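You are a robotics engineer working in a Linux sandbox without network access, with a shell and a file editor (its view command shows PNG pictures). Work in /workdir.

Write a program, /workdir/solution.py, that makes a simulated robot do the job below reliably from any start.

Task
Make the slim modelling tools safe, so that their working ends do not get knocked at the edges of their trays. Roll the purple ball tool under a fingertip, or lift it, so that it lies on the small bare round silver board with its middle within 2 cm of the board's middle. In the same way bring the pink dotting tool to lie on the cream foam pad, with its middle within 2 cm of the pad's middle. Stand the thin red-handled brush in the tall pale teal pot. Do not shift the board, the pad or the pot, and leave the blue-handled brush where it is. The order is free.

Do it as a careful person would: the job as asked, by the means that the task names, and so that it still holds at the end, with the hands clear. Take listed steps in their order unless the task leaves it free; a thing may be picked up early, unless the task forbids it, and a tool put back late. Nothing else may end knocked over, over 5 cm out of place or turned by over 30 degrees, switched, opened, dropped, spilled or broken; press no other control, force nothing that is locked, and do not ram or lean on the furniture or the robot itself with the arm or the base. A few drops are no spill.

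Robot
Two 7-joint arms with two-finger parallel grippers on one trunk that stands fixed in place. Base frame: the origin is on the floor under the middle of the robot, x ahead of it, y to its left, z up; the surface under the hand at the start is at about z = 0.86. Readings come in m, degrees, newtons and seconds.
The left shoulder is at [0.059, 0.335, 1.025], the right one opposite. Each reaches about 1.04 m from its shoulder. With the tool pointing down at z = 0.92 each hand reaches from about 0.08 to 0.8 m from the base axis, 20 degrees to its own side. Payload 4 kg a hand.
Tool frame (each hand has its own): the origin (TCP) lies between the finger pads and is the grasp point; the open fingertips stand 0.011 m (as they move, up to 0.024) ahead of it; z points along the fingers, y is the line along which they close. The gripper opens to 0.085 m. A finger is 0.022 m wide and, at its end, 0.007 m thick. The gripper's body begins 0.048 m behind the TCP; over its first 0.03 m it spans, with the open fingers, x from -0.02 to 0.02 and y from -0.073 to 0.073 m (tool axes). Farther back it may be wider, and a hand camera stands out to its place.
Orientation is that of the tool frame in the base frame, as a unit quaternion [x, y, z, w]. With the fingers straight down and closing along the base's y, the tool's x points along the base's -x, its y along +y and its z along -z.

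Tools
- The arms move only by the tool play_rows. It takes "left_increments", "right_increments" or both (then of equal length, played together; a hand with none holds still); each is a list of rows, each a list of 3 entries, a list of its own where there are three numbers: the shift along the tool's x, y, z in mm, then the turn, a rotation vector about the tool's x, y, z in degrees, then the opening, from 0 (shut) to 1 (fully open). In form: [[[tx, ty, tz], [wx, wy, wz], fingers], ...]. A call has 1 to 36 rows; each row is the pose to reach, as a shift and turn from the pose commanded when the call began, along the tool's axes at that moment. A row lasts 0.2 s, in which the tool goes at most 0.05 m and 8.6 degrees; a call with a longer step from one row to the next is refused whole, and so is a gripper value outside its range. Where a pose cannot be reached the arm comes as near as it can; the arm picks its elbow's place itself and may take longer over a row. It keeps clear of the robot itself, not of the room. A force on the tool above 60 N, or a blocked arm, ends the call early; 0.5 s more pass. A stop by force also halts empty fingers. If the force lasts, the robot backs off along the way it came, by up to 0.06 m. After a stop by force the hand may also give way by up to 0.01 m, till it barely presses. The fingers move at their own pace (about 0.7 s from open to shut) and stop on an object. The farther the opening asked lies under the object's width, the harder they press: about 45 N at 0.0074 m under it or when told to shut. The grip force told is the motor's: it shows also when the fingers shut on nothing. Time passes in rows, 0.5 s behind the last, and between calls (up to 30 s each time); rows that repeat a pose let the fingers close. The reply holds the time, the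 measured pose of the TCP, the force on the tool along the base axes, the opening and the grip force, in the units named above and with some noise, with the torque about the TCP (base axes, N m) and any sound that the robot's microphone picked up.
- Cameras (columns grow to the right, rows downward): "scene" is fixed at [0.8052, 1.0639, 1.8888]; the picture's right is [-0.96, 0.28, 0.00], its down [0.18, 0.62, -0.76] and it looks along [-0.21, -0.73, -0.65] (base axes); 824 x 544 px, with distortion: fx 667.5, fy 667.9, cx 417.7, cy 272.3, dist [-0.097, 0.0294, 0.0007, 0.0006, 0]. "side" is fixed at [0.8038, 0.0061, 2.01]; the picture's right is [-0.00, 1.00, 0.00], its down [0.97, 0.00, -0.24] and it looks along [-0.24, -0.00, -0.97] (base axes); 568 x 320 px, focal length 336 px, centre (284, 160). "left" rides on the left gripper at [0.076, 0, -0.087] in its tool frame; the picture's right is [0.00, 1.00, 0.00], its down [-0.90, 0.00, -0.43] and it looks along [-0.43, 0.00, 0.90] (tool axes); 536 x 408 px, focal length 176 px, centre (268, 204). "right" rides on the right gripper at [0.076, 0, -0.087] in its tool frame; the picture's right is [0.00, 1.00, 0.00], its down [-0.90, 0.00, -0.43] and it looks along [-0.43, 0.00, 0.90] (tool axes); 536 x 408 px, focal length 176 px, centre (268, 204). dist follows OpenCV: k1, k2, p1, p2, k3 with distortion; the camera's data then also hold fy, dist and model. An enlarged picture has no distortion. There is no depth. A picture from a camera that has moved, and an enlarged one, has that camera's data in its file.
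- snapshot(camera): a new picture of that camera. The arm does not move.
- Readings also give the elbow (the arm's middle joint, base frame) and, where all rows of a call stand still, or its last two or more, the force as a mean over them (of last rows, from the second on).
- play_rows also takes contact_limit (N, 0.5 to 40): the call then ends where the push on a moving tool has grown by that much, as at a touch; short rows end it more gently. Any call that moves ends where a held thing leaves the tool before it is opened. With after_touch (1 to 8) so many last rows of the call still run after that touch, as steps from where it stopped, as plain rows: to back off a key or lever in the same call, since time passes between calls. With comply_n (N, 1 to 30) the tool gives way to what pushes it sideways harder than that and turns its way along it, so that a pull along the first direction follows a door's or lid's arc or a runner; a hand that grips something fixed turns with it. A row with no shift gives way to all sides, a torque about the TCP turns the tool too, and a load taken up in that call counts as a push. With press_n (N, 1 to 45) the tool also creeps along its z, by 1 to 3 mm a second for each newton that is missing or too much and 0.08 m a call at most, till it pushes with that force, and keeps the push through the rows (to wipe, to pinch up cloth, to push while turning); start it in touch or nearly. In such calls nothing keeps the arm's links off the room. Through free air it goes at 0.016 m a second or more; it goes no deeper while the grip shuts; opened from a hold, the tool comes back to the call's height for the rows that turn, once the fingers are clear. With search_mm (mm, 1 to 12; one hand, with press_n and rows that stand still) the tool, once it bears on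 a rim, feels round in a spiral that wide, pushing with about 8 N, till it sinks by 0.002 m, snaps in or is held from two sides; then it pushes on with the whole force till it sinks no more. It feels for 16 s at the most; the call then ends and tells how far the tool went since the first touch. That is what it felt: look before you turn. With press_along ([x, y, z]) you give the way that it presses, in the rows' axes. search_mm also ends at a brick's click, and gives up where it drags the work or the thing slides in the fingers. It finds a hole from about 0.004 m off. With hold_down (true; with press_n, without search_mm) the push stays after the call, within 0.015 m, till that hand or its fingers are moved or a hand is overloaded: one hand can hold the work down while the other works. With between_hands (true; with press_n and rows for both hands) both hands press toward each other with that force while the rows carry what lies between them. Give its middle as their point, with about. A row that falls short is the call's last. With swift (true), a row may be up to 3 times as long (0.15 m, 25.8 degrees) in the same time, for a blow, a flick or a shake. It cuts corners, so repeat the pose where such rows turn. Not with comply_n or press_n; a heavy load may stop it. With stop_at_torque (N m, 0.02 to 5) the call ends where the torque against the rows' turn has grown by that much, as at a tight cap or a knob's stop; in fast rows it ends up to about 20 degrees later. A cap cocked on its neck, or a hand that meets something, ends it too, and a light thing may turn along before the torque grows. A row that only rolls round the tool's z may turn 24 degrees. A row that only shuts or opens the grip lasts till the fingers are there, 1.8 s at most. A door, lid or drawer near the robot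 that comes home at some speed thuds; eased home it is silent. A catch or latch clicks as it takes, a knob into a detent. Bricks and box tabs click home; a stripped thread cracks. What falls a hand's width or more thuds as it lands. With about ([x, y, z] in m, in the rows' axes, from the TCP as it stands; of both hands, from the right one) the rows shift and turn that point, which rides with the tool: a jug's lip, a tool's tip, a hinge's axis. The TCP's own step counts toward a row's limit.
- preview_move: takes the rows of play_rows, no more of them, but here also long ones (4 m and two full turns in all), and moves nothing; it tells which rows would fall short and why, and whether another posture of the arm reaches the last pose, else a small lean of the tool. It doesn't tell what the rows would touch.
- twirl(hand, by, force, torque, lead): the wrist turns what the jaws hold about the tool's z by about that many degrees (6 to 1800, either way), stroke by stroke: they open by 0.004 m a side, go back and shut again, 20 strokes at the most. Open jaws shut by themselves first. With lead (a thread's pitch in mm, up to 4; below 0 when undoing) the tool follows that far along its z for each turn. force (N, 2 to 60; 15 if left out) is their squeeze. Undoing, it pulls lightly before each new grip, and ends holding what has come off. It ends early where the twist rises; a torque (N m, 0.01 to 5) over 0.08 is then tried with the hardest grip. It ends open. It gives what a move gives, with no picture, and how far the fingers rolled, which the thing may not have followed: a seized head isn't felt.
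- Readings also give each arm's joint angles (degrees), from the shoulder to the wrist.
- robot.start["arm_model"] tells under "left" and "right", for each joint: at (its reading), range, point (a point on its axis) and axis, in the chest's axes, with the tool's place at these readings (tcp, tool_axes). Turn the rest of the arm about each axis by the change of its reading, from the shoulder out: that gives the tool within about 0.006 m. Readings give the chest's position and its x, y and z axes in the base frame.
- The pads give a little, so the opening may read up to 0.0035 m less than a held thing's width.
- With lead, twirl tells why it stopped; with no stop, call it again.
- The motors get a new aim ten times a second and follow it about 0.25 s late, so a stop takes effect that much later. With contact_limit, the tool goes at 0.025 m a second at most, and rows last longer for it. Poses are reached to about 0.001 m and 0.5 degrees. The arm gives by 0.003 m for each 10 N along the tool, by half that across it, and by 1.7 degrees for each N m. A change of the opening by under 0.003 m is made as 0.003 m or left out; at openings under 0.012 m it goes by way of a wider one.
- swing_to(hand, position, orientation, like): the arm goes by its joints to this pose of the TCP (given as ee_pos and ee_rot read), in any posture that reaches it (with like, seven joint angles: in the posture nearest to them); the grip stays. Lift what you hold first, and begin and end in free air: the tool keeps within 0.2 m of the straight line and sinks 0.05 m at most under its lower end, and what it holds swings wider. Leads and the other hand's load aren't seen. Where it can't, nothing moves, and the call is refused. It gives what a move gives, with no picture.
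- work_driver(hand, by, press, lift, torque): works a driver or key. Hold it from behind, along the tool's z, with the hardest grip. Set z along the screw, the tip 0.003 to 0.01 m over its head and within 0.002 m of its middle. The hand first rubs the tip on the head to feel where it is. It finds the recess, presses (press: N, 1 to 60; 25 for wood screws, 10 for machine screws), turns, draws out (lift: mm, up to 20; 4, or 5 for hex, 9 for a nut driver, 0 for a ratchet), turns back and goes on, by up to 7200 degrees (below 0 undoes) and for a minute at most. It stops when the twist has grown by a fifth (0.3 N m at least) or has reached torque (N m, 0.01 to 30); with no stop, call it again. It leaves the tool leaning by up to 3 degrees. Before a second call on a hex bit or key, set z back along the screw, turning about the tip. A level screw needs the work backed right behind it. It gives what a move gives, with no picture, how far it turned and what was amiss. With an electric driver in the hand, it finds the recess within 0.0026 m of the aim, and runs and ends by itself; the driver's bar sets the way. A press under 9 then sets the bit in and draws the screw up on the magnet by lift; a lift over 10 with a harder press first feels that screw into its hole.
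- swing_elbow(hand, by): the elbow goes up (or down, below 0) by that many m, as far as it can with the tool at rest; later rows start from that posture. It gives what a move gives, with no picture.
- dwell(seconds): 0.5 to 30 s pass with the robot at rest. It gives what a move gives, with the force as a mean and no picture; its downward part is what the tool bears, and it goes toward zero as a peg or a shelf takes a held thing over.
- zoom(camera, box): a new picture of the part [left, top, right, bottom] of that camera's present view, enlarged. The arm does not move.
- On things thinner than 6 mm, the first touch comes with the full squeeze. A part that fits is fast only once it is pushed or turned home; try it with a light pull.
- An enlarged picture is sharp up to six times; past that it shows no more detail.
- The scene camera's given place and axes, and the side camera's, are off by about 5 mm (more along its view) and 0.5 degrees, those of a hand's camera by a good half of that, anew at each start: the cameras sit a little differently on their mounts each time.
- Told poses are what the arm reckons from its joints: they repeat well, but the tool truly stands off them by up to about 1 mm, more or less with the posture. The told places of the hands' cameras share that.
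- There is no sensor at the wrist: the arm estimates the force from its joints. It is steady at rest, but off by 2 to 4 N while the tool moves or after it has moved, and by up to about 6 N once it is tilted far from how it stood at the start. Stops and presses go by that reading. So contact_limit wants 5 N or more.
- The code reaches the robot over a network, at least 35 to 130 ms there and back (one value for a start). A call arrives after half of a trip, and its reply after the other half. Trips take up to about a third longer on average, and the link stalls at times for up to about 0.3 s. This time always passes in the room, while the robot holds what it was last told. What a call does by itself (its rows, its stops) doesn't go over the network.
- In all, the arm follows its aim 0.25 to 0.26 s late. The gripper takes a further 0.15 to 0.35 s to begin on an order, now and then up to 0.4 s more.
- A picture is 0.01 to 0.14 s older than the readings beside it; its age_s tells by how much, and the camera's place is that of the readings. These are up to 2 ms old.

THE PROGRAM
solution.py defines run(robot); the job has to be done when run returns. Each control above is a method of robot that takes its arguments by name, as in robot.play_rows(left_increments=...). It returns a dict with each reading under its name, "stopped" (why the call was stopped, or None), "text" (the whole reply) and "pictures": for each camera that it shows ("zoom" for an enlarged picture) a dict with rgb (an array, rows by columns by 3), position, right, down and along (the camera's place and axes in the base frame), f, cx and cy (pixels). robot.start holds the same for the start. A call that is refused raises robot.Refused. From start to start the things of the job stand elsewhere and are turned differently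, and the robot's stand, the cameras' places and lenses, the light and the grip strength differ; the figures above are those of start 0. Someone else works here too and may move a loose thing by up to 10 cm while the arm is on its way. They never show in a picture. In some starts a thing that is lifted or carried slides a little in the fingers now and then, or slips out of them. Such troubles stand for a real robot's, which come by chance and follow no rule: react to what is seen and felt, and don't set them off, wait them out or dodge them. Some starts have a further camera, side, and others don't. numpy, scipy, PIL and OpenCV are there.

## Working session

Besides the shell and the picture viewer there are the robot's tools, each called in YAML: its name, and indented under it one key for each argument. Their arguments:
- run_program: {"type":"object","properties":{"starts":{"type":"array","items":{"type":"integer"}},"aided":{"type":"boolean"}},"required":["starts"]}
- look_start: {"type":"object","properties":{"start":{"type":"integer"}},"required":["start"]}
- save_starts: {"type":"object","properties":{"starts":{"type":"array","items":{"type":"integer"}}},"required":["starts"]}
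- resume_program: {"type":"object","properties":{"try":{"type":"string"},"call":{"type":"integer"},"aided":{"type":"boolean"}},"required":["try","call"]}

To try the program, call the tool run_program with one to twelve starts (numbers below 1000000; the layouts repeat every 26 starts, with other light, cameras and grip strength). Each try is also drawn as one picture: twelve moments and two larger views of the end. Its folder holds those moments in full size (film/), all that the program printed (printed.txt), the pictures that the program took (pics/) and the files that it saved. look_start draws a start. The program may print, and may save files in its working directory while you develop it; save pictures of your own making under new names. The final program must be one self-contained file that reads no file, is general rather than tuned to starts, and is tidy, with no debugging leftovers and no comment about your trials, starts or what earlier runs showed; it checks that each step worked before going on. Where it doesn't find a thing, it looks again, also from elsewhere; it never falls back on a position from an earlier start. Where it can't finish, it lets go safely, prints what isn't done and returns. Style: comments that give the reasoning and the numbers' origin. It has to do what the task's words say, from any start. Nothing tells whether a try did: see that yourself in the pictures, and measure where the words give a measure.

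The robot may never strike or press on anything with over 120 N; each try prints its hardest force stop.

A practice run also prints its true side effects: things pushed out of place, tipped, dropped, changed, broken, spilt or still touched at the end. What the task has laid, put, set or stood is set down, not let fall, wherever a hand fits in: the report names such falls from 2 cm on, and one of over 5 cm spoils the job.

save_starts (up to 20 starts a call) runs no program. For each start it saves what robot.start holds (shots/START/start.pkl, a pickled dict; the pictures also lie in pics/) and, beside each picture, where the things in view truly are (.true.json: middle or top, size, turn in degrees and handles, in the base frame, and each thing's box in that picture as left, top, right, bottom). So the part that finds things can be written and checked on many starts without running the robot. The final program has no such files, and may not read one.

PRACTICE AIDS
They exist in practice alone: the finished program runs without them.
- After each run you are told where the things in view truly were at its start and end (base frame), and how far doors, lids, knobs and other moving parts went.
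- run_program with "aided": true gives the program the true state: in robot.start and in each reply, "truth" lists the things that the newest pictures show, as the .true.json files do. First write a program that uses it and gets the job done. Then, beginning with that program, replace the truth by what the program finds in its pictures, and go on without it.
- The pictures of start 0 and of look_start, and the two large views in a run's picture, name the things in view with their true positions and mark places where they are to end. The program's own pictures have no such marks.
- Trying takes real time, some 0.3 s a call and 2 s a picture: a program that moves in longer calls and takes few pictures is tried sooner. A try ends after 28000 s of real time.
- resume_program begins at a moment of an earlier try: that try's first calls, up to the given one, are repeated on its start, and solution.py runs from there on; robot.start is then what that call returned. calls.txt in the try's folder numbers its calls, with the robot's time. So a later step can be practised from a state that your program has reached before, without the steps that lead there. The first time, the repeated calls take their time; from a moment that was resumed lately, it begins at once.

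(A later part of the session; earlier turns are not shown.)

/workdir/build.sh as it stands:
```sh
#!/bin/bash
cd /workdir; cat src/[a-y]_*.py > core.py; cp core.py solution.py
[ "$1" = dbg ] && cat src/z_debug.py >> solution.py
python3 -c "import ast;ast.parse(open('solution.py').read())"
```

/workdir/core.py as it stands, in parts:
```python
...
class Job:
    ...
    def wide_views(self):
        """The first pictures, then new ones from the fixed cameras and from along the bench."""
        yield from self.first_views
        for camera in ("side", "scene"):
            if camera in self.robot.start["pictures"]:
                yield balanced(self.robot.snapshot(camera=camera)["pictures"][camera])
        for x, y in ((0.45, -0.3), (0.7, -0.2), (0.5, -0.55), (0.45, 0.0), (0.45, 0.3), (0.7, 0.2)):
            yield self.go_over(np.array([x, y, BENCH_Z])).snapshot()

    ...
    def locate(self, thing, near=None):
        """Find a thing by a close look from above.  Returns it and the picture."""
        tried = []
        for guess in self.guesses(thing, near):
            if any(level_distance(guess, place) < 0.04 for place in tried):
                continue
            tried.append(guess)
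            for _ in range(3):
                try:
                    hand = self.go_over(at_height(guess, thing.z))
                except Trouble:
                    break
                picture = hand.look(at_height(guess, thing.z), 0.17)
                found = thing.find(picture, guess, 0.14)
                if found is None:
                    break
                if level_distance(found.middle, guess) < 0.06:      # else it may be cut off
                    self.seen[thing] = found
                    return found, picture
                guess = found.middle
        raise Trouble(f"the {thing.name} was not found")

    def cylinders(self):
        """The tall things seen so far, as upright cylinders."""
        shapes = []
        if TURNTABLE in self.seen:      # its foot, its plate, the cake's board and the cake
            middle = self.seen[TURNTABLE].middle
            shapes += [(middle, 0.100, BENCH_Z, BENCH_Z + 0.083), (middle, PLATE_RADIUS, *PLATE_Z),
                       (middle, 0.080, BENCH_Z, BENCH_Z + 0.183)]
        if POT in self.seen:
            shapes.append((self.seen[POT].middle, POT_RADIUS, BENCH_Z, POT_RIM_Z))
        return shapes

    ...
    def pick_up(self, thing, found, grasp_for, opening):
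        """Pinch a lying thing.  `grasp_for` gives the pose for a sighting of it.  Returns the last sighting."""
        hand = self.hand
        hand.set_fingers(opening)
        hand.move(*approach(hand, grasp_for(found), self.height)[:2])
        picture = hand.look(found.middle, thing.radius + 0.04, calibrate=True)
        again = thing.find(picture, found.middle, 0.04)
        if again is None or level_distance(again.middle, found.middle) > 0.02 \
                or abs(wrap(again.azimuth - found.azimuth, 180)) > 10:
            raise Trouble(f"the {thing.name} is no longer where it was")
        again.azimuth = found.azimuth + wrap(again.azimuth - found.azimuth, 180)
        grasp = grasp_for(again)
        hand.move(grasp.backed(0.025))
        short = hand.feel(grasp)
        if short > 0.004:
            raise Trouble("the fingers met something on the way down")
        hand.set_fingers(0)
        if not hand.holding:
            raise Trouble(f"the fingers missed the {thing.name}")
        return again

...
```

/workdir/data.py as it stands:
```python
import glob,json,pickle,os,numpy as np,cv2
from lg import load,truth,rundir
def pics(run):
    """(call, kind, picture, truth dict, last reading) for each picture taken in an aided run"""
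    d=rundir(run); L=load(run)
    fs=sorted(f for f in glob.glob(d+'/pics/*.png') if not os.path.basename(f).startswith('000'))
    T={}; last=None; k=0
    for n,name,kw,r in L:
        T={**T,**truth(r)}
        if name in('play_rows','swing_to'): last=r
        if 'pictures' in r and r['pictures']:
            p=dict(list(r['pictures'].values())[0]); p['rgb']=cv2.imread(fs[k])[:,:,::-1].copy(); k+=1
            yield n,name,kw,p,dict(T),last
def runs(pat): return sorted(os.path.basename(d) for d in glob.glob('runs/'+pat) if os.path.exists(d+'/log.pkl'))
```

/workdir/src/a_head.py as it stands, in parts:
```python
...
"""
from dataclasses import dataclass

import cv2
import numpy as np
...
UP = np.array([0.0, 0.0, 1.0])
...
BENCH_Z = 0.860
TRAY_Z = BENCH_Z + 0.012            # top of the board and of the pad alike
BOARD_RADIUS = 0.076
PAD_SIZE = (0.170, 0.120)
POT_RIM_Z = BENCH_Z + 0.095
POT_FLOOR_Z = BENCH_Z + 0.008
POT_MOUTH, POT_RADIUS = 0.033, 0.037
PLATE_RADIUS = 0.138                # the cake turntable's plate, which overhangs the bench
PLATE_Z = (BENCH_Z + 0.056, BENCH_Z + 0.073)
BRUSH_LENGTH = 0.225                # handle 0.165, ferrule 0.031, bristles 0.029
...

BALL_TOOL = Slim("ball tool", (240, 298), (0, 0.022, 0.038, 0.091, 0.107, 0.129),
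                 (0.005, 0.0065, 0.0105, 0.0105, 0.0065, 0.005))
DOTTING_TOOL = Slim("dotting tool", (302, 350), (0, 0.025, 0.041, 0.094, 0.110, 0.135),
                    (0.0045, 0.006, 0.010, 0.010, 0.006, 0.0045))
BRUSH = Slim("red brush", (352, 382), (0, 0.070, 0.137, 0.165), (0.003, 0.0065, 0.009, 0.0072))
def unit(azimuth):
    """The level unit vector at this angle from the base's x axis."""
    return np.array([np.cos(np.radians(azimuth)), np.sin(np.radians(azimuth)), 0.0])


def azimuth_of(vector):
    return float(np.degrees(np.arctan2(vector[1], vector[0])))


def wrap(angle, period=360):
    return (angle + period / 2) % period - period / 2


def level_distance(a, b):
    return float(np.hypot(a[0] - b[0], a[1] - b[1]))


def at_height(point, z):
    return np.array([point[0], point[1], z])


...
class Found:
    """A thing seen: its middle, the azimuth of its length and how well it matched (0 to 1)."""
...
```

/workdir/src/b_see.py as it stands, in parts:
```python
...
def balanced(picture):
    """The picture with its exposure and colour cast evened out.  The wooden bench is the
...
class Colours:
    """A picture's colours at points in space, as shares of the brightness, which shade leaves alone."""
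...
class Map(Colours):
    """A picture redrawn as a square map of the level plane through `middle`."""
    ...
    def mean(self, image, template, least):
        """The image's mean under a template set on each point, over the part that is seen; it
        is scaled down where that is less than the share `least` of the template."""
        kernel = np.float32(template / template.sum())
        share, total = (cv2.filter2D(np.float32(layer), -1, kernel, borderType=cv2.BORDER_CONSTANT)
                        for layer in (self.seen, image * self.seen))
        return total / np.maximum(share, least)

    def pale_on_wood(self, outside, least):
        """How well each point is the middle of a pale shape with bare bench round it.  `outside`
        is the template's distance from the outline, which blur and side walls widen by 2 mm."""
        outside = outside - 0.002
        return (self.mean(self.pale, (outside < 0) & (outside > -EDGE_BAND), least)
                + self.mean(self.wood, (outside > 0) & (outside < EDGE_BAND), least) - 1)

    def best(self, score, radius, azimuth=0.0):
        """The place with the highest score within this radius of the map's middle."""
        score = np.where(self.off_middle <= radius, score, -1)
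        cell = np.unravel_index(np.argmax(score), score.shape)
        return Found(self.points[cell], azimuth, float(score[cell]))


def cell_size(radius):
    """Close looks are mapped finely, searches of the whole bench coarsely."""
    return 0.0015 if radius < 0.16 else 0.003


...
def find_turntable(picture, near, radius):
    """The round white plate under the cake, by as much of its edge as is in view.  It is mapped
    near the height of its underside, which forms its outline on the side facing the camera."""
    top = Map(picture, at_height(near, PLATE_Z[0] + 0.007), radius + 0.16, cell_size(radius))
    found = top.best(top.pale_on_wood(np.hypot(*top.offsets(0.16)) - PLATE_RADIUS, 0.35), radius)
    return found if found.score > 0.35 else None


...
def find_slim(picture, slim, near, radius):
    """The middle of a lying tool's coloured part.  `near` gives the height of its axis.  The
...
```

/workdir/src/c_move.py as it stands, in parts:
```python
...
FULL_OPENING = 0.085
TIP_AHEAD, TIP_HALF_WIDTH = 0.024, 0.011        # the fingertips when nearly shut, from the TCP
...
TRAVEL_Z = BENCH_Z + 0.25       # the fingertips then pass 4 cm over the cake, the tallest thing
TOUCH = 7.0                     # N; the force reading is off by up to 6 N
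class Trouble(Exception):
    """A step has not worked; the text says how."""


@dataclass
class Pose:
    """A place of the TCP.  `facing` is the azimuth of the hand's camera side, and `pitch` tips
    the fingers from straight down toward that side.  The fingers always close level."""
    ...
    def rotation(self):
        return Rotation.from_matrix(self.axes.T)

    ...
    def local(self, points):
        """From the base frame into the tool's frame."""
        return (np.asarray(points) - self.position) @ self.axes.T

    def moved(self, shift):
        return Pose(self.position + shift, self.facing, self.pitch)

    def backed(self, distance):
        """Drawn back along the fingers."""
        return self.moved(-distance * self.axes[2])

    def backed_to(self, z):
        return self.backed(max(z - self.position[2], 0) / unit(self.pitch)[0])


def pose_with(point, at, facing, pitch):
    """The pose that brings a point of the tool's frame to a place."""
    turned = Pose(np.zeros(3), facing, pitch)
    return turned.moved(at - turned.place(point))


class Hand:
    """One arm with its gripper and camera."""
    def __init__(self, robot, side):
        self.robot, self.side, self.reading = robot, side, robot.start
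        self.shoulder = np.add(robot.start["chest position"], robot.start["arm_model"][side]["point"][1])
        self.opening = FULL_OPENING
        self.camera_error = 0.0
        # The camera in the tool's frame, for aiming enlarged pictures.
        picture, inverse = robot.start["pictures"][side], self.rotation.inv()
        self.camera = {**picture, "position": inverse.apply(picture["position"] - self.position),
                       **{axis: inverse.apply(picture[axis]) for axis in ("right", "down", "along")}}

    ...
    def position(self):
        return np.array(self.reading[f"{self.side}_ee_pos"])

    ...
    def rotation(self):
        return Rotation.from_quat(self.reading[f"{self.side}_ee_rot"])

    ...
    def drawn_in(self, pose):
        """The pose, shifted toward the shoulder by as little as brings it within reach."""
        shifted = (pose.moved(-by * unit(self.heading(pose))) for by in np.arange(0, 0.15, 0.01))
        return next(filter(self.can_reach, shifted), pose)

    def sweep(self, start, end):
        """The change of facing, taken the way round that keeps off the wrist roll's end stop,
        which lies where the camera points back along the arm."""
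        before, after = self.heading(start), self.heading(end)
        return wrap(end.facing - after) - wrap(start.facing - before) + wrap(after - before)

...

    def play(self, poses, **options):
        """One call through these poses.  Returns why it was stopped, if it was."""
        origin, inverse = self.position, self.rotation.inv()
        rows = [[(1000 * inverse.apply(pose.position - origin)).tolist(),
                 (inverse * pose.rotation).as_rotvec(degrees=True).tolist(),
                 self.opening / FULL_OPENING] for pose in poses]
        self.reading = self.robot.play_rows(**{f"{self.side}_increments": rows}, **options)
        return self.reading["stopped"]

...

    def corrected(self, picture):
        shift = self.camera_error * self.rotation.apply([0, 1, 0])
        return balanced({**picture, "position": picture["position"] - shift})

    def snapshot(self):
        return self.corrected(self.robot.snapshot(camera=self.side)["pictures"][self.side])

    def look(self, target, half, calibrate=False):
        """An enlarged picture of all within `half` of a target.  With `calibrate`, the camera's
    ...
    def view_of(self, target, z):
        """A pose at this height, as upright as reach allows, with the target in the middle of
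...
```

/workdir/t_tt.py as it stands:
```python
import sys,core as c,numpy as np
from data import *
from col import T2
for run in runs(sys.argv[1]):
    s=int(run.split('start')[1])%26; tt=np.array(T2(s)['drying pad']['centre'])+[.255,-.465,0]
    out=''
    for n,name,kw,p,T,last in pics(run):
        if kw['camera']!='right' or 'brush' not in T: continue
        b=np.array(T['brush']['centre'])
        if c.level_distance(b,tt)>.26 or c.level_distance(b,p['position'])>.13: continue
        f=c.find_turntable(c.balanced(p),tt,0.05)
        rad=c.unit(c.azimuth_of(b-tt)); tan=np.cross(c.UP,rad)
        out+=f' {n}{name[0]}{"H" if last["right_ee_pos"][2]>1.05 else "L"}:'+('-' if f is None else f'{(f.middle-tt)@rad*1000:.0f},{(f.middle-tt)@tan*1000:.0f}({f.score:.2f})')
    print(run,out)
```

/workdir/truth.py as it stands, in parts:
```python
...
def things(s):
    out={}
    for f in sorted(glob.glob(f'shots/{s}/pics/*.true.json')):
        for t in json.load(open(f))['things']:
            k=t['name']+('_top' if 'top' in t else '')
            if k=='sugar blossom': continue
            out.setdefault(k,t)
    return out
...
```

```bash
cd /workdir && python3 - <<'E'
s=open('src/b_see.py').read()
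s=s.replace('''    """The round white plate under the cake, by as much of its edge as is in view.  It is mapped
    near the height of its underside, which forms its outline on the side facing the camera."""
    top = Map(picture, at_height(near, PLATE_Z[0] + 0.007), radius + 0.16, cell_size(radius))
    found = top.best(top.pale_on_wood(np.hypot(*top.offsets(0.16)) - PLATE_RADIUS, 0.35), radius)
''','''    """The round white plate under the cake, by as much of its edge as is in view.  Its rounded
    edge makes it look 4 mm smaller than it is."""
    top = Map(picture, at_height(near, PLATE_Z[0] + 0.007), radius + 0.16, cell_size(radius))
    found = top.best(top.pale_on_wood(np.hypot(*top.offsets(0.16)) - PLATE_RADIUS + 0.004, 0.35), radius)
''')
s+='''

def find_handle_end(picture, pose, held):
    """The end of the held brush's handle in the tool's frame, given the line `held` on which it
    was picked up; None if it is not within 3 cm of where it was then."""
    outward = (held[0] - held[-1]) / BRUSH_LENGTH
    along, across = np.meshgrid(np.arange(-0.06, 0.05, 0.001), np.arange(-0.008, 0.008, 0.0005))
    points = held[0] + along[..., None] * outward + across[..., None] * np.array([0, 1, 0])
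    magenta = Colours(picture, pose.place(points)).magenta
    red = magenta.max(axis=0) > 0.12
    # The step from red to not red that fits the whole line best.
    end = np.argmax(np.cumsum(2 * red - 1))
    if abs(along[0, end]) > 0.03:
        return None
    return points[np.argmax(magenta[:, end - 12:end].sum(axis=1)), end]


def brush_stands(picture, pot):
    """Seen from above, a standing brush is red inside the mouth and leaves it to one side only."""
    top = Map(picture, pot.middle, 0.05, 0.001)
    red = top.magenta > 0.1
    outside = (top.points - pot.middle)[red & (abs(top.off_middle - 0.044) < 0.006)]
    # Half its width over half the mouth is 60 square millimetres.
    return bool(np.count_nonzero(red & (top.off_middle < POT_MOUTH - 0.003)) > 60
                and len(outside) > 20 and np.linalg.norm(outside.mean(axis=0)) > 0.03)
'''
s=s.replace("(240, 298)","(247, 298)")
open('src/b_see.py','w').write(s)
s=open('src/a_head.py').read().replace("(240, 298)","(246, 298)"); open('src/a_head.py','w').write(s)

s=open('src/c_move.py').read()
a=s.index('    def play(self'); b=s.index('    def corrected(')
s=s[:a]+'''    def rows(self, poses):
        """The argument that play_rows and preview_move take for these poses."""
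        inverse, rows, last = self.rotation.inv(), [], np.zeros(3)
        for pose in poses:
            turn = (inverse * pose.rotation).as_rotvec(degrees=True)
            if np.linalg.norm(turn - last) > 180:       # go on past half a turn, not back round
                turn *= 1 - 360 / np.linalg.norm(turn)
            rows.append([(1000 * inverse.apply(pose.position - self.position)).tolist(), turn.tolist(),
                         self.opening / FULL_OPENING])
            last = turn
        return {f"{self.side}_increments": rows}

    def can_follow(self, poses):
        """Ask the arm itself, since its posture, and so its reach, depend on the way it has come."""
        samples = self.along([self.pose, *poses], 0.3, 45)[1:]
        try:
            return "every row is in reach" in self.robot.preview_move(**self.rows(samples))["text"]
        except self.robot.Refused:
            return False

    def glide(self, end, step, **options):
        """Go straight to a pose, easing in and out; returns why it was stopped, if it was.  The
        middle rows are 1.5 times the mean, so `step` and 5.5 degrees keep within a row's limits."""
        start = self.pose
        count = self.steps(start, end, step, 5.5)
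        calls = -(-count // 30)
        time = np.linspace(0, 1, -(-count // calls) + 1)[1:]
        for call in range(calls):
            poses = self.between(start, end, (call + time * time * (3 - 2 * time)) / calls)
            # The arm follows a quarter of a second late: two rows more let it settle.
            was_holding = self.holding
            self.reading = self.robot.play_rows(**self.rows(poses + poses[-1:] * 2), **options)
            if was_holding and not self.holding:
                raise Trouble("it slipped out of the fingers")
            if self.reading["stopped"]:
                break
        return self.reading["stopped"]

    def move(self, *poses):
        """Go through free air from pose to pose."""
        for pose in poses:
            self.trail.append(self.pose)
            stopped = self.glide(pose, 0.02 if self.holding else 0.03)
            if stopped:
                raise Trouble(f"a move was stopped: {stopped}")
            if np.linalg.norm(self.position - pose.position) > 0.01:
                raise Trouble("the arm could not reach a pose")

    def feel(self, pose):
        """Go slowly to a pose near things.  At a touch, stop and ease off, so that the fingers
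        drag nothing along when they move.  Returns how far from the pose it touched, else 0."""
        start = self.pose
        self.trail.append(start)
        if not self.glide(pose, 0.003, contact_limit=TOUCH):
            return 0.0
        short = np.linalg.norm(self.position - pose.position)
        back = start.position - pose.position
        self.glide(self.pose.moved(0.002 * back / np.linalg.norm(back)), 0.003)
        return float(short)

    def set_fingers(self, opening):
        self.opening, self.trail = opening, []
        self.reading = self.robot.play_rows(
            **{f"{self.side}_increments": [[[0, 0, 0], [0, 0, 0], opening / FULL_OPENING]] * 3})

    def rise(self, z):
        """Draw the hand back along its fingers to this height, or as near as it gets."""
        if self.position[2] < z - 0.005:
            self.trail.append(self.pose)
            self.glide(self.drawn_in(self.pose.backed_to(z)), 0.03)

    def park(self):
        """Go high up on the arm's own side, into the elbow-up posture with the wrist roll in the
        middle of its range.  A swing may sink by 5 cm, so it begins that much higher."""
        home = Pose(np.array([0.44, 0.45 * np.sign(self.shoulder[1]), TRAVEL_Z + 0.05]), 0)
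        self.rise(home.position[2])
        try:
            self.reading = self.robot.swing_to(
                hand=self.side, position=home.position.tolist(),
                orientation=home.rotation.as_quat().tolist(), like=[-16, 12, 0, 75, 0, 93, 16])
        except self.robot.Refused:
            self.glide(home, 0.03)

    @property
    def twisted(self):
        """The arm places its elbow itself, and over many moves may wind its upper arm round."""
        return abs(self.reading[f"{self.side}_joint angles"][2]) > 60

'''+s[b:]
s=s.replace('''        self.camera_error = 0.0
''','''        self.trail = []             # the poses passed since the fingers last moved
        self.camera_error = 0.0
''')
s=s.replace('''    def rows(self, poses):''','''    def along(self, route, step, turn):
        """A route's poses with more of them in between."""
        return route[:1] + [pose for start, end in zip(route, route[1:]) for pose in self.between(
            start, end, np.linspace(0, 1, self.steps(start, end, step, turn) + 1)[1:])]

    def rows(self, poses):''')
open('src/c_move.py','w').write(s)
E
cat > src/d_plan.py <<'E'


# ---------------------------------------------------------------------------------------------
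# Planning
# ---------------------------------------------------------------------------------------------

# The arm stands off its told place by up to 1 mm, and a fingertip that touches a tray drags it
# along.  The tools' axes lie 5 mm up, the thinner brush's 4 mm, so the tips still get below them.
TOOL_GAP, BRUSH_GAP = 0.0025, 0.001
TOOL_OPENING = 0.028
BRUSH_OPENING = 0.019   # 5 mm to spare on each side of the handle; the blue brush may lie close by
HOVER = 0.045           # from a pinch back to where the hand takes its last look
LIFT = 0.035            # over the trays and what lies on them, yet under the turntable's plate
AMPLE = 0.020           # more clearance than this counts for nothing
LEAN = 26               # of the brush as it is stood in the pot; left alone there it leans by 36


def gripper_points(opening):
    """Points on the hand's outline in the tool's frame, from its sections across z."""
    w = opening / 2
    sections = [  # z, least x, greatest x, half width in y
        (0.024, -0.011, 0.011, w + 0.007), (0.0175, -0.011, 0.011, w + 0.013),
        (0.0, -0.012, 0.012, w + 0.016), (-0.012, -0.0135, 0.0135, w + 0.024),
        (-0.023, -0.0135, 0.0135, w + 0.031), (-0.036, -0.0195, 0.0195, w + 0.038),
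        (-0.050, -0.02, 0.02, w + 0.046), (-0.069, -0.02, 0.02, 0.066),
        (-0.085, -0.038, 0.038, 0.042), (-0.085, -0.054, 0.097, 0.022), (-0.117, -0.054, 0.097, 0.022),
        (-0.137, -0.045, 0.077, 0.045), (-0.168, -0.045, 0.077, 0.045), (-0.22, -0.045, 0.045, 0.045)]
    return np.array([(x, y, z) for z, low, high, half in sections
                     for x in np.linspace(low, high, 3 + int((high - low) / 0.03))
                     for y in np.linspace(-half, half, 5)])


def brush_points(brush):
    """Points along a lying brush, from the end of its handle to the tip of its bristles."""
    stations = np.linspace(0, BRUSH_LENGTH, 16) - BRUSH.length / 2
    return brush.middle + stations[:, None] * unit(brush.azimuth)


def clearance(points, cylinders):
    """The least distance from points to upright cylinders (middle, radius, bottom, top)."""
    least = AMPLE
    for middle, radius, bottom, top in cylinders:
        out = np.hypot(points[..., 0] - middle[0], points[..., 1] - middle[1]) - radius
        over = np.maximum(bottom - points[..., 2], points[..., 2] - top)
        distance = np.hypot(np.maximum(out, 0), np.maximum(over, 0)) + np.minimum(np.maximum(out, over), 0)
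        least = min(least, distance.min())
    return least


def route_clearance(hand, route, points, cylinders):
    """The least clearance of points of the tool's frame along a route; -1 if it is out of reach."""
    if not all(map(hand.can_reach, hand.along(route, 0.06, 25))):
        return -1.0
    return clearance(np.array([pose.place(points) for pose in hand.along(route, 0.015, 8)]), cylinders)


def pinch(point, tip_z, facing, pitch=0):
    """The pose that has the fingertips' lowest corners at this height over a point."""
    corner = [-TIP_HALF_WIDTH * np.sign(pitch), 0, TIP_AHEAD]
    return pose_with(corner, at_height(point, tip_z), facing, pitch)


def approach(hand, grasp):
    """The way down to a grasp: from the travelling height, by the place of the last look."""
    return [hand.drawn_in(grasp.backed_to(TRAVEL_Z)), grasp.backed(HOVER), grasp]


def carrying_routes(hand, start, goal, high):
    """Simple ways from one pose to another.  Some first step aside, as from under the turntable's
    plate.  The high ones go over the top, the others straight on."""
    for aside in [[]] + [[start.moved(by * unit(azimuth))] for by in (0.04, 0.08) for azimuth in range(0, 360, 45)]:
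        ends = [(aside or [start])[0], goal] if high else []
        yield [start, *aside, *(hand.drawn_in(end.moved(UP * (TRAVEL_Z - end.position[2])))
                                for end in ends if end.position[2] < TRAVEL_Z), goal]


def clear_route(hand, start, goal, high, points, cylinders):
    """The first of those ways that is nearly as clear as its own beginning, or None."""
    enough = clearance(start.place(points), cylinders) - 0.004
    return next((route for route in carrying_routes(hand, start, goal, high)
                 if route_clearance(hand, route, points, cylinders) >= enough), None)


class Floor:
    """How much bare bench there is round each place, as far as any of the pictures shows it."""

    def __init__(self, pictures, brush, half, step):
        maps = [Map(picture, at_height(brush.middle, BENCH_Z), half, step) for picture in pictures]
        self.map = maps[0]
        bare = np.uint8(np.any([(top.wood > 0.5) & top.seen for top in maps], axis=0))
        # The red brush is not in its own way.
        cv2.line(bare, *map(tuple, self.cells(brush_points(brush)[[0, -1]]).tolist()), 1, round(0.02 / step))
        self.room = step * cv2.distanceTransform(np.pad(cv2.medianBlur(bare, 3), 1), cv2.DIST_L2, 5)[1:-1, 1:-1]

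    def cells(self, points):
        cells = np.rint((points - self.map.middle)[..., :2] / self.map.step).astype(int) + self.map.n
        return np.clip(cells, 0, 2 * self.map.n)

    def room_at(self, points):
        cells = self.cells(points)
        return self.room[cells[..., 1], cells[..., 0]]


@dataclass(frozen=True)
class BrushGrasp:
    """A pinch at a station along the brush, with the camera toward the handle or the bristles."""
    station: float
    toward_handle: bool
    pitch: float

    def pose(self, brush):
        point = brush.middle + (self.station - BRUSH.length / 2) * unit(brush.azimuth)
        return pinch(point, point[2] - BRUSH.radius + BRUSH_GAP, brush.azimuth + 180 * self.toward_handle, self.pitch)

    def held(self, brush):
        """The brush's points in the tool's frame."""
        return self.pose(brush).local(brush_points(brush))

    def outline(self, brush):
        """The points of the shut hand and of the brush in it."""
        return np.vstack([gripper_points(2 * BRUSH.radius), self.held(brush)])

    def clearance(self, hand, brush, cylinders):
        return route_clearance(hand, approach(hand, self.pose(brush)), gripper_points(BRUSH_OPENING), cylinders)

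    def room(self, hand, brush, cylinders, floor):
        """The room for the hand and for its fingertips, whichever is less.  The tips are placed
        by a close look and need little: just touching something counts as 8 mm for the hand."""
        tips = self.pose(brush).place([(x, side * (BRUSH_OPENING / 2 + 0.007), TIP_AHEAD)
                                       for x in (-TIP_HALF_WIDTH, 0, TIP_HALF_WIDTH) for side in (-1, 1)])
        free = self.clearance(hand, brush, cylinders)
        return round(min(free, 0.008 + 2 * floor.room_at(tips).min()) + 0.1 * free, 3)


# To stand the brush up, the hand holds its thick part and leans toward the bristles.  It then
# needs little tilt over the pot, and its camera sees both the handle's end and the pot's mouth.
STANDING_GRASPS = [BrushGrasp(station, True, pitch) for pitch in (30, 25, 35) for station in (0.135, 0.145)]
# To bring it to a place where that can be done, any pinch will do where handle or ferrule are
# 6 mm or thicker.  The first ones, near its centre of weight, are preferred.
FETCHING_GRASPS = [BrushGrasp(station, toward_handle, pitch)
                   for station in (0.13, 0.145, 0.115, 0.16, 0.10, 0.175, 0.085, 0.187, 0.07)
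                   for pitch in (0, 10, 20, 30, 40) for toward_handle in (False, True)]


def resting_places(hand, brush, floor):
    """Places on bare bench for the brush, best first and unlike each other."""
    middles = floor.map.points[::5, ::5].reshape(-1, 3) + UP * BRUSH.radius
    reach = middles - hand.shoulder
    headings = np.degrees(np.arctan2(reach[:, 1], reach[:, 0]))
    places = []
    for azimuth in range(0, 360, 15):
        room = floor.room_at(middles[:, None] + brush_points(Found(np.zeros(3), azimuth, 0))).min(axis=1)
        # Room to roll counts most; then a short way, a small turn, and an arm that is at ease when
        # it takes the brush again: half stretched, and with its wrist rolled by a quarter turn at most.
        merit = (np.minimum(room, 0.07) - 0.05 * np.linalg.norm(middles - brush.middle, axis=1)
                 - 0.00003 * abs(wrap(azimuth - brush.azimuth))
                 - 0.2 * np.maximum(0.42 - np.hypot(reach[:, 0], reach[:, 1]), 0)
                 - 0.0005 * np.maximum(abs(wrap(azimuth + 180 - headings)) - 90, 0))
        places += [Found(middles[i], azimuth, merit[i]) for i in np.flatnonzero(room > 0.02)]
    given = []
    for place in sorted(places, key=lambda place: -place.score):
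        if all(level_distance(place.middle, other.middle) > 0.04 or abs(wrap(place.azimuth - other.azimuth)) > 20
               for other in given):
            given.append(place)
            yield place


def fetching_routes(hand, brush, grasp, cylinders, floor):
    """Pairs of a resting place and a clear way to it.  Low ways come first: from them the brush
    has not far to fall if it slips."""
    usable = (place for place in resting_places(hand, brush, floor)
              if all(g.clearance(hand, place, cylinders) >= AMPLE for g in (STANDING_GRASPS[0], grasp)))
    places = list(islice(usable, 12))
    for high in (False, True):
        for place in places:
            route = clear_route(hand, grasp.pose(brush).moved(UP * LIFT), grasp.pose(place).moved(UP * LIFT),
                                high, grasp.outline(brush), cylinders)
            if route:
                yield place, route


def into_pot(pot, end, facing, pitch):
    """Poses that bring the handle's end (in the tool's frame) to where the camera sees the whole
    mouth behind it, over the mouth, into it, and down beside the wall, so that the brush, once
    let go, has only a little way to tip before it rests on the opposite rim."""
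    return [pose_with(end, at_height(pot.middle + aside * unit(facing), z), facing, pitch)
            for aside, z in ((0.035, POT_RIM_Z + 0.035), (-0.008, POT_RIM_Z + 0.025),
                             (-0.008, POT_RIM_Z - 0.012), (0.020, POT_FLOOR_Z + 0.004))]


def standing_routes(hand, brush, grasp, pot, cylinders):
    """Clear ways from the lifted brush to the pot, each with the poses into it; least turn first.
    The hand stands sideways to its arm there, as its wrist cannot bend far enough otherwise."""
    start, heading = grasp.pose(brush).moved(UP * LIFT), azimuth_of(pot.middle - hand.shoulder)
    ways = [into_pot(pot, grasp.held(brush)[0], heading + roll, LEAN + grasp.pitch - 90)
            for roll in (110, -110, 90, -90, 130, -130, 70, -70)]
    for way in sorted(ways, key=lambda way: abs(hand.sweep(start, way[0])) // 90):
        way.append(way[-1].backed_to(TRAVEL_Z))
        if route_clearance(hand, way, gripper_points(0.03), cylinders) > 0.012:
            route = clear_route(hand, start, way[0], True, grasp.outline(brush), cylinders)
            if route:
                yield route, way
E
cat > src/e_job.py <<'E'


# ---------------------------------------------------------------------------------------------
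# The job
# ---------------------------------------------------------------------------------------------

CENTRED = 0.011         # the task allows 2 cm, and a look may be off by 5 mm
ATTEMPTS = 10           # looks for one step; each but the last may be followed by a try


@dataclass(frozen=True)
class Thing:
    """Something to look for: its finder, the height at which it is seen, how far it reaches from
    its middle, and the least score with which a close look counts."""
    name: str
    find: object
    z: float
    radius: float
    sure: float


def lying(slim, ground):
    return Thing(slim.name, lambda picture, near, radius: find_slim(picture, slim, near, radius),
                 ground + slim.radius, slim.length / 2, 0.8)


BALL, DOTTER, RED_BRUSH = lying(BALL_TOOL, TRAY_Z), lying(DOTTING_TOOL, TRAY_Z), lying(BRUSH, BENCH_Z)
BOARD = Thing("board", find_board, TRAY_Z, BOARD_RADIUS, 0.6)
PAD = Thing("pad", find_pad, TRAY_Z, np.hypot(*PAD_SIZE) / 2, 0.6)
POT = Thing("pot", find_pot, POT_RIM_Z, POT_RADIUS, 0.33)
WORKSPACE, WORKSPACE_RADIUS = np.array([0.55, -0.05, BENCH_Z]), 0.65     # all that the arms reach


class Job:
    """The steps of the job.  Each returns True if it finds its thing in place, and else has a try."""

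    def __init__(self, robot):
        self.robot = robot
        self.hands = [Hand(robot, "left"), Hand(robot, "right")]
        self.hand = None            # the one at work; the other is parked
        self.seen = {}              # where each thing was last seen
        self.turntable = None
        self.brush_is_up = False
        self.carried = None
        self.balked = set()         # grasps at which the fingers met something or missed
        self.first_views = [balanced(robot.start["pictures"][camera])
                            for camera in ("side", "left", "right", "scene") if camera in robot.start["pictures"]]

    # Finding things

    def go_over(self, place):
        """Bring the camera of the nearer arm over a place; the arm at work goes on if it is as good."""
        hand = min(self.hands, key=lambda h: level_distance(h.shoulder, place) - 0.04 * (h is self.hand))
        if self.hand and self.hand.holding:
            hand = self.hand
        elif self.hand and (self.hand is not hand or hand.twisted):
            self.hand.park()
        self.hand = hand
        # A held brush hangs lower than the fingers, and a standing one is taller than the cake.
        height = TRAVEL_Z + 0.03 * self.brush_is_up + 0.06 * (hand.holding and self.carried is RED_BRUSH)
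        hand.rise(height)
        hand.move(hand.view_of(place, height))
        return hand

    def wide_views(self):
        """The first pictures, then new ones from the fixed cameras and from along the bench."""
        yield from self.first_views
        if self.hand and not self.hand.holding:
            self.hand.park()
        for camera in ("side", "scene"):
            if camera in self.robot.start["pictures"]:
                yield balanced(self.robot.snapshot(camera=camera)["pictures"][camera])
        for x, y in ((0.45, -0.2), (0.72, -0.2), (0.5, -0.55), (0.72, 0.2), (0.45, 0.2)):
            yield self.go_over(np.array([x, y, BENCH_Z])).snapshot()

    def guesses(self, thing, near):
        """Where a thing may be: where it was last seen, then wherever a wide view suggests.  A
        tray is sought near its tool only, as other pale things stand about."""
        if thing in self.seen:
            yield self.seen[thing].middle
        middle, radius = (WORKSPACE, WORKSPACE_RADIUS) if near is None else (near, 0.22)
        for picture in self.wide_views():
            found = thing.find(picture, at_height(middle, thing.z), radius)
            if found:
                yield found.middle

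    def sight(self, thing, picture, near, radius):
        """The thing in a close picture, if it is clearly there."""
        found = thing.find(picture, near, radius)
        if found is None or found.score < thing.sure:
            return None
        self.seen[thing] = found
        return found

    def locate(self, thing, near=None):
        """Find a thing by a close look from above.  Returns it and the picture."""
        tried = []
        for guess in self.guesses(thing, near):
            guess = at_height(guess, thing.z)
            while all(level_distance(guess, place) > 0.03 for place in tried):
                tried.append(guess)
                if min(level_distance(guess, hand.shoulder) for hand in self.hands) > 0.9:
                    break
                picture = self.go_over(guess).look(guess, 0.17)
                found = self.sight(thing, picture, guess, 0.14)
                if found is None:
                    break
                if level_distance(found.middle, guess) < 0.06:
                    return found, picture
                guess = found.middle        # it may be cut off at the picture's edge
        raise Trouble(f"the {thing.name} was not found")

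    def cylinders(self):
        """The tall things seen so far, as upright cylinders."""
        shapes = []
        if self.turntable:      # its foot with the cake's board over it, its plate, and the cake
            middle = self.turntable.middle
            shapes += [(middle, 0.100, BENCH_Z, BENCH_Z + 0.083), (middle, PLATE_RADIUS, *PLATE_Z),
                       (middle, 0.080, BENCH_Z, BENCH_Z + 0.183)]
        if POT in self.seen:
            shapes.append((self.seen[POT].middle, POT_RADIUS, BENCH_Z, POT_RIM_Z))
            if self.brush_is_up:
                shapes.append((self.seen[POT].middle, 0.10, POT_RIM_Z + 0.03, POT_FLOOR_Z + 0.2))
        return shapes

    def settle(self, found, slim):
        """Set a lying thing's height: on a tray, on the bench, or leaning from one to the other."""
        stations = np.linspace(-0.5, 0.5, 41) * slim.length
        points = found.middle + stations[:, None] * unit(found.azimuth)
        over_tray = np.zeros(len(points), bool)
        if BOARD in self.seen:
            over_tray |= np.hypot(*(points - self.seen[BOARD].middle)[:, :2].T) < BOARD_RADIUS
        if PAD in self.seen:
            pad = self.seen[PAD]
            offsets = (points - pad.middle) @ np.array([unit(pad.azimuth), unit(pad.azimuth + 90)]).T
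            over_tray |= (abs(offsets) < np.array(PAD_SIZE) / 2).all(axis=1)
        share = 1 / (1 + abs(stations[over_tray]).min() / stations[-1]) if over_tray.any() else 0
        found.middle = at_height(found.middle, BENCH_Z + share * (TRAY_Z - BENCH_Z) + slim.radius)

    # Taking and laying down

    def pick_up(self, thing, found, grasp_for, opening):
        """Pinch a lying thing and lift it.  `grasp_for` gives the pose for a sighting of it."""
        hand = self.hand
        hand.set_fingers(opening)
        hand.move(*approach(hand, grasp_for(found))[:2])
        again = self.sight(thing, hand.look(found.middle, thing.radius + 0.04, calibrate=True), found.middle, 0.04)
        turned = again and wrap(again.azimuth - found.azimuth, 180)
        if again is None or level_distance(again.middle, found.middle) > 0.015 or abs(turned) > 8:
            raise Trouble(f"the {thing.name} is no longer where it was")
        grasp = grasp_for(Found(again.middle, found.azimuth + turned, again.score))
        hand.move(grasp.backed(0.025))
        # A touch within 5 mm is the ground, such as the cutting mat.
        if hand.feel(grasp) > 0.005:
            raise Missed("the fingers met something on the way down")
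        hand.set_fingers(0)
        if not hand.holding:
            raise Missed(f"the fingers missed the {thing.name}")
        self.carried = thing
        hand.move(hand.pose.moved(UP * LIFT))

    def let_go(self, opening):
        """Open the fingers a little and draw them back."""
        if self.carried:
            self.seen[self.carried] = Found(self.hand.position, 0, 0)
        self.carried = None
        self.hand.set_fingers(opening)
        self.hand.move(self.hand.pose.backed(HOVER))

    def recover(self):
        """After trouble: take what is held back by the way it came and lay it down there."""
        hand = self.hand
        try:
            if hand and hand.holding:
                taken_at, *way = hand.trail or [hand.pose]
                hand.move(*reversed(way))
                hand.feel(taken_at.moved(UP * 0.001))
                self.let_go(BRUSH_OPENING)
        except Trouble as trouble:
            print(f"while laying it back: {trouble}")
        if self.carried and not hand.holding:       # it lies about where it slipped
            self.seen[self.carried], self.carried = Found(hand.position, 0, 0), None

    # The two modelling tools

    def centre_tool(self, tool, slim, tray):
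        found, picture = self.locate(tool)
        place = self.sight(tray, picture, found.middle, 0.08)
        if place is None:
            place, picture = self.locate(tray, found.middle)
            found = self.sight(tool, picture, found.middle, 0.03) or self.locate(tool)[0]
        if level_distance(found.middle, place.middle) < CENTRED:
            return True
        self.settle(found, slim)
        hand = self.hand
        # On the pad the tool is laid lengthwise, which keeps its ends farthest from the edges.
        turn = wrap(place.azimuth - found.azimuth, 180) if tray is PAD else 0

        def grasp(sighting, flip):
            return pinch(sighting.middle, sighting.middle[2] - slim.radius + TOOL_GAP, sighting.azimuth + flip)

        def merit(flip):
            route = approach(hand, grasp(found, flip))
            roll = wrap(found.azimuth + flip + turn / 2 - hand.heading(route[-1]))
            return route_clearance(hand, route, gripper_points(TOOL_OPENING), self.cylinders()), -abs(roll)

        flip = max((0, 180), key=merit)
        self.pick_up(tool, found, lambda sighting: grasp(sighting, flip), TOOL_OPENING)
        if hand.position[2] < TRAY_Z + TIP_AHEAD + 0.03:
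            hand.move(hand.pose.moved(UP * (TRAY_Z - BENCH_Z)))
        facing = hand.pose.facing + turn
        for _ in range(3):
            goal = pinch(place.middle, TRAY_Z + TOOL_GAP + 0.0005, facing)
            hand.move(goal.moved(UP * LIFT))
            again = self.sight(tray, hand.look(place.middle, 0.15), place.middle, 0.05)
            if again and level_distance(again.middle, place.middle) < 0.012:
                break
            place = again or self.locate(tray, place.middle)[0]
        else:
            raise Trouble(f"the {tray.name} cannot be made out under the hand")
        hand.feel(pinch((again.middle + place.middle) / 2, TRAY_Z + TOOL_GAP + 0.0005, facing))
        self.let_go(0.020)
        return False

    # The brush

    def stand_brush(self):
        pot, picture = self.locate(POT)
        self.brush_is_up = brush_stands(picture, pot)
        if self.brush_is_up:
            return True
        views = [self.hand.snapshot()]
        brush, picture = self.locate(RED_BRUSH)
        self.settle(brush, BRUSH)
        views.append(self.hand.snapshot())
        self.find_turntable(brush, [picture, *views])
        hand, cylinders, floor = self.hand, self.cylinders(), Floor([picture], brush, 0.17, 0.001)

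        def by_room(grasps):
            rooms = {grasp: grasp.room(hand, brush, cylinders, floor) - 0.01 * (grasp in self.balked) for grasp in grasps}
            return sorted(rooms.items(), key=lambda pair: -pair[1])

        grasp, room = by_room(STANDING_GRASPS)[0]
        if room > 0.014:
            for route, way in standing_routes(hand, brush, grasp, pot, cylinders):
                if hand.can_follow(approach(hand, grasp.pose(brush)) + route + way[1:]):
                    self.take_brush(brush, grasp, route)
                    self.put_in_pot(pot, grasp.held(brush))
                    return False
        floor_around = Floor(views, brush, 0.5, 0.003)
        for grasp, room in by_room(FETCHING_GRASPS)[:8]:
            if room < 0.002:
                break
            for place, route in islice(fetching_routes(hand, brush, grasp, cylinders, floor_around), 4):
                if hand.can_follow(approach(hand, grasp.pose(brush)) + route + [grasp.pose(place)]):
                    self.take_brush(brush, grasp, route)
                    hand.feel(grasp.pose(place))
                    self.let_go(BRUSH_OPENING)
                    self.seen[RED_BRUSH] = place
                    return False
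        hand.park()
        raise Trouble("the hand has no room to take the red brush")

    def find_turntable(self, brush, views):
        """It matters only where it is near the brush or the pot; the best view of it counts."""
        if self.turntable is None:
            between = (brush.middle + self.seen[POT].middle) / 2
            sightings = [find_turntable(view, between, 0.45) for view in views + self.first_views]
            self.turntable = max(filter(None, sightings), key=lambda found: found.score, default=None)
        if self.turntable:
            closer = find_turntable(views[0], self.turntable.middle, 0.04)
            if closer and closer.score > 0.7:
                self.turntable = closer

    def take_brush(self, brush, grasp, route):
        try:
            self.pick_up(RED_BRUSH, brush, grasp.pose, BRUSH_OPENING)
        except Missed:
            self.balked |= {other for other in STANDING_GRASPS + FETCHING_GRASPS if other.station == grasp.station}
            raise
        self.hand.move(*route[1:])

    def put_in_pot(self, pot, held):
        """From the pose in which the camera sees the handle's end over the pot."""
        hand = self.hand
        facing, pitch = hand.pose.facing, hand.pose.pitch
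        for _ in range(3):
            picture = hand.look(pot.middle, 0.09)
            end = find_handle_end(picture, hand.pose, held)
            if end is None:
                raise Trouble("the brush has shifted too far in the fingers")
            again = self.sight(POT, picture, pot.middle, 0.05)
            if again and level_distance(again.middle, pot.middle) < 0.02:
                break
            pot = again or self.locate(POT)[0]
            hand.move(into_pot(pot, end, facing, pitch)[0])
        else:
            raise Trouble("the pot cannot be made out under the hand")
        _, over, inside, down = into_pot(again, end, facing, pitch)
        hand.move(over)
        # Near the end of the way down, a touch is the pot's floor.
        if hand.feel(inside) > 0 or hand.feel(down) > 0.03:
            raise Trouble("the brush met something on its way into the pot")
        self.brush_is_up = True
        self.let_go(0.030)

    # Seeing it through

    def see_through(self, step):
        """Repeat a step till a look finds it done.  Returns the number of tries, or None."""
        for tries in range(ATTEMPTS):
            try:
                if step():
                    return tries
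            except Trouble as trouble:
                print(f"trying again, as {trouble}")
                self.recover()
        return None


def run(robot):
    job = Job(robot)
    for hand in job.hands:
        hand.park()
    steps = {"centring the ball tool on its board": lambda: job.centre_tool(BALL, BALL_TOOL, BOARD),
             "centring the dotting tool on its pad": lambda: job.centre_tool(DOTTER, DOTTING_TOOL, PAD),
             "standing the red brush in its pot": job.stand_brush}
    # Someone may move a thing after its step, so go round till a whole round needs no try.
    for _ in range(3):
        tries = {name: job.see_through(step) for name, step in steps.items()}
        if not any(tries.values()):
            break
    if job.hand:
        job.hand.park()
    for name, count in tries.items():
        if count is None:
            print(f"NOT DONE: {name}")
E
python3 - <<'E'
s=open('/workdir/src/a_head.py').read().replace("from dataclasses import dataclass\n","from dataclasses import dataclass\nfrom itertools import islice\n"); open('/workdir/src/a_head.py','w').write(s)
s=open('/workdir/src/c_move.py').read().replace('''    """A step has not worked; the text says how."""
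''','''    """A step has not worked; the text says how."""


class Missed(Trouble):
    """The fingers did not get hold of a thing."""
'''); open('/workdir/src/c_move.py','w').write(s)
E
cat > src/z_debug.py <<'E'


# ===== development only =====
import pickle as _pk, time as _time, traceback as _tb
_NOTES = []
class _Proxy:
    def __init__(self, robot):
        self._r = robot; self.start = robot.start; self.Refused = robot.Refused; self.n = 0; self.log = []
    def __getattr__(self, name):
        f = getattr(self._r, name)
        def call(**kw):
            self.n += 1
            try:
                r = f(**kw)
            except self.Refused as e:
                print(f"  [{self.n}] REFUSED {name} {str(e)[:150]}"); raise
            self.log.append((self.n, name, kw, {k: ({c: {a: b for a, b in p.items() if a != "rgb"} for c, p in v.items()} if k == "pictures" else v) for k, v in r.items()}))
            if r.get("stopped") and "left the tool" not in r["stopped"]:
                print(f"  [{self.n}] STOP {r['stopped'][:90]}")
            if name == "preview_move" and "every row is in reach" not in r["text"]:
                _note("preview no: " + r["text"][:200].replace("\n", " "))
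            return r
        return call
def _note(s): _NOTES.append(f"{_P[0].n:3d} {s}")
_P = [None]
def _f(x):
    if isinstance(x, Found): return f"({x.middle[0]:.4f},{x.middle[1]:.4f},{x.middle[2]:.3f} az{x.azimuth:.0f} s{x.score:.2f})"
    if isinstance(x, np.ndarray): return str(np.round(x, 4))
    return str(x)
def _wrap(owner, name, fmt):
    g = owner[name] if isinstance(owner, dict) else getattr(owner, name)
    def w(*a, **k):
        r = g(*a, **k); _note(fmt(r, *a)); return r
    if isinstance(owner, dict): owner[name] = w
    else: setattr(owner, name, w)
def _before(name, fmt):
    g = getattr(Job, name)
    def w(*a, **k):
        _note(fmt(*a)); return g(*a, **k)
    setattr(Job, name, w)
_wrap(Job, "sight", lambda r, j, t, *a: f"sight {t.name} {_f(r)}")
_wrap(Job, "find_turntable", lambda r, j, *a: f"turntable {_f(j.turntable)}")
_wrap(globals(), "find_handle_end", lambda r, p, pose, held: f"end {_f(None if r is None else (r - held[0]) * 1000)}")
_wrap(globals(), "finger_offset", lambda r, *a: f"finger_offset {r * 1000:.1f}")
_wrap(globals(), "brush_stands", lambda r, *a: f"stands {r}")
_before("take_brush", lambda j, b, g, route: f"take {g} clear {g.clearance(j.hand, b, j.cylinders()) * 1000:.0f} route " + " ".join(f"[{p.position[0]:.2f} {p.position[1]:.2f} {p.position[2]:.2f} f{wrap(p.facing):.0f}]" for p in route))
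_run = run
def run(robot):
    p = _P[0] = _Proxy(robot)
    try:
        _run(p)
    except Exception:
        print("CRASH", _tb.format_exc()[-600:])
    finally:
        _pk.dump(p.log, open("log.pkl", "wb")); open("notes.txt", "w").write("\n".join(_NOTES) + "\n")
E
./build.sh dbg && python3 -c "import solution" && python3 t_tt.py '008*1'
```

```text
008_start1  46zH:3,-3(0.83) 47sH:3,-5(0.44) 51zL:- 85zL:- 91zH:-2,1(0.77)
008_start11  6zH:2,-3(0.92) 51zH:1,1(0.82) 52sH:-1,5(0.63) 56zL:- 65zH:1,-1(0.90) 66sH:1,-1(0.88) 68zH:1,-1(0.81) 69sH:0,3(0.61) 73zL:- 103zH:1,2(0.70) 106zL:2,-6(0.47) 112zH:0,-1(0.94)
```

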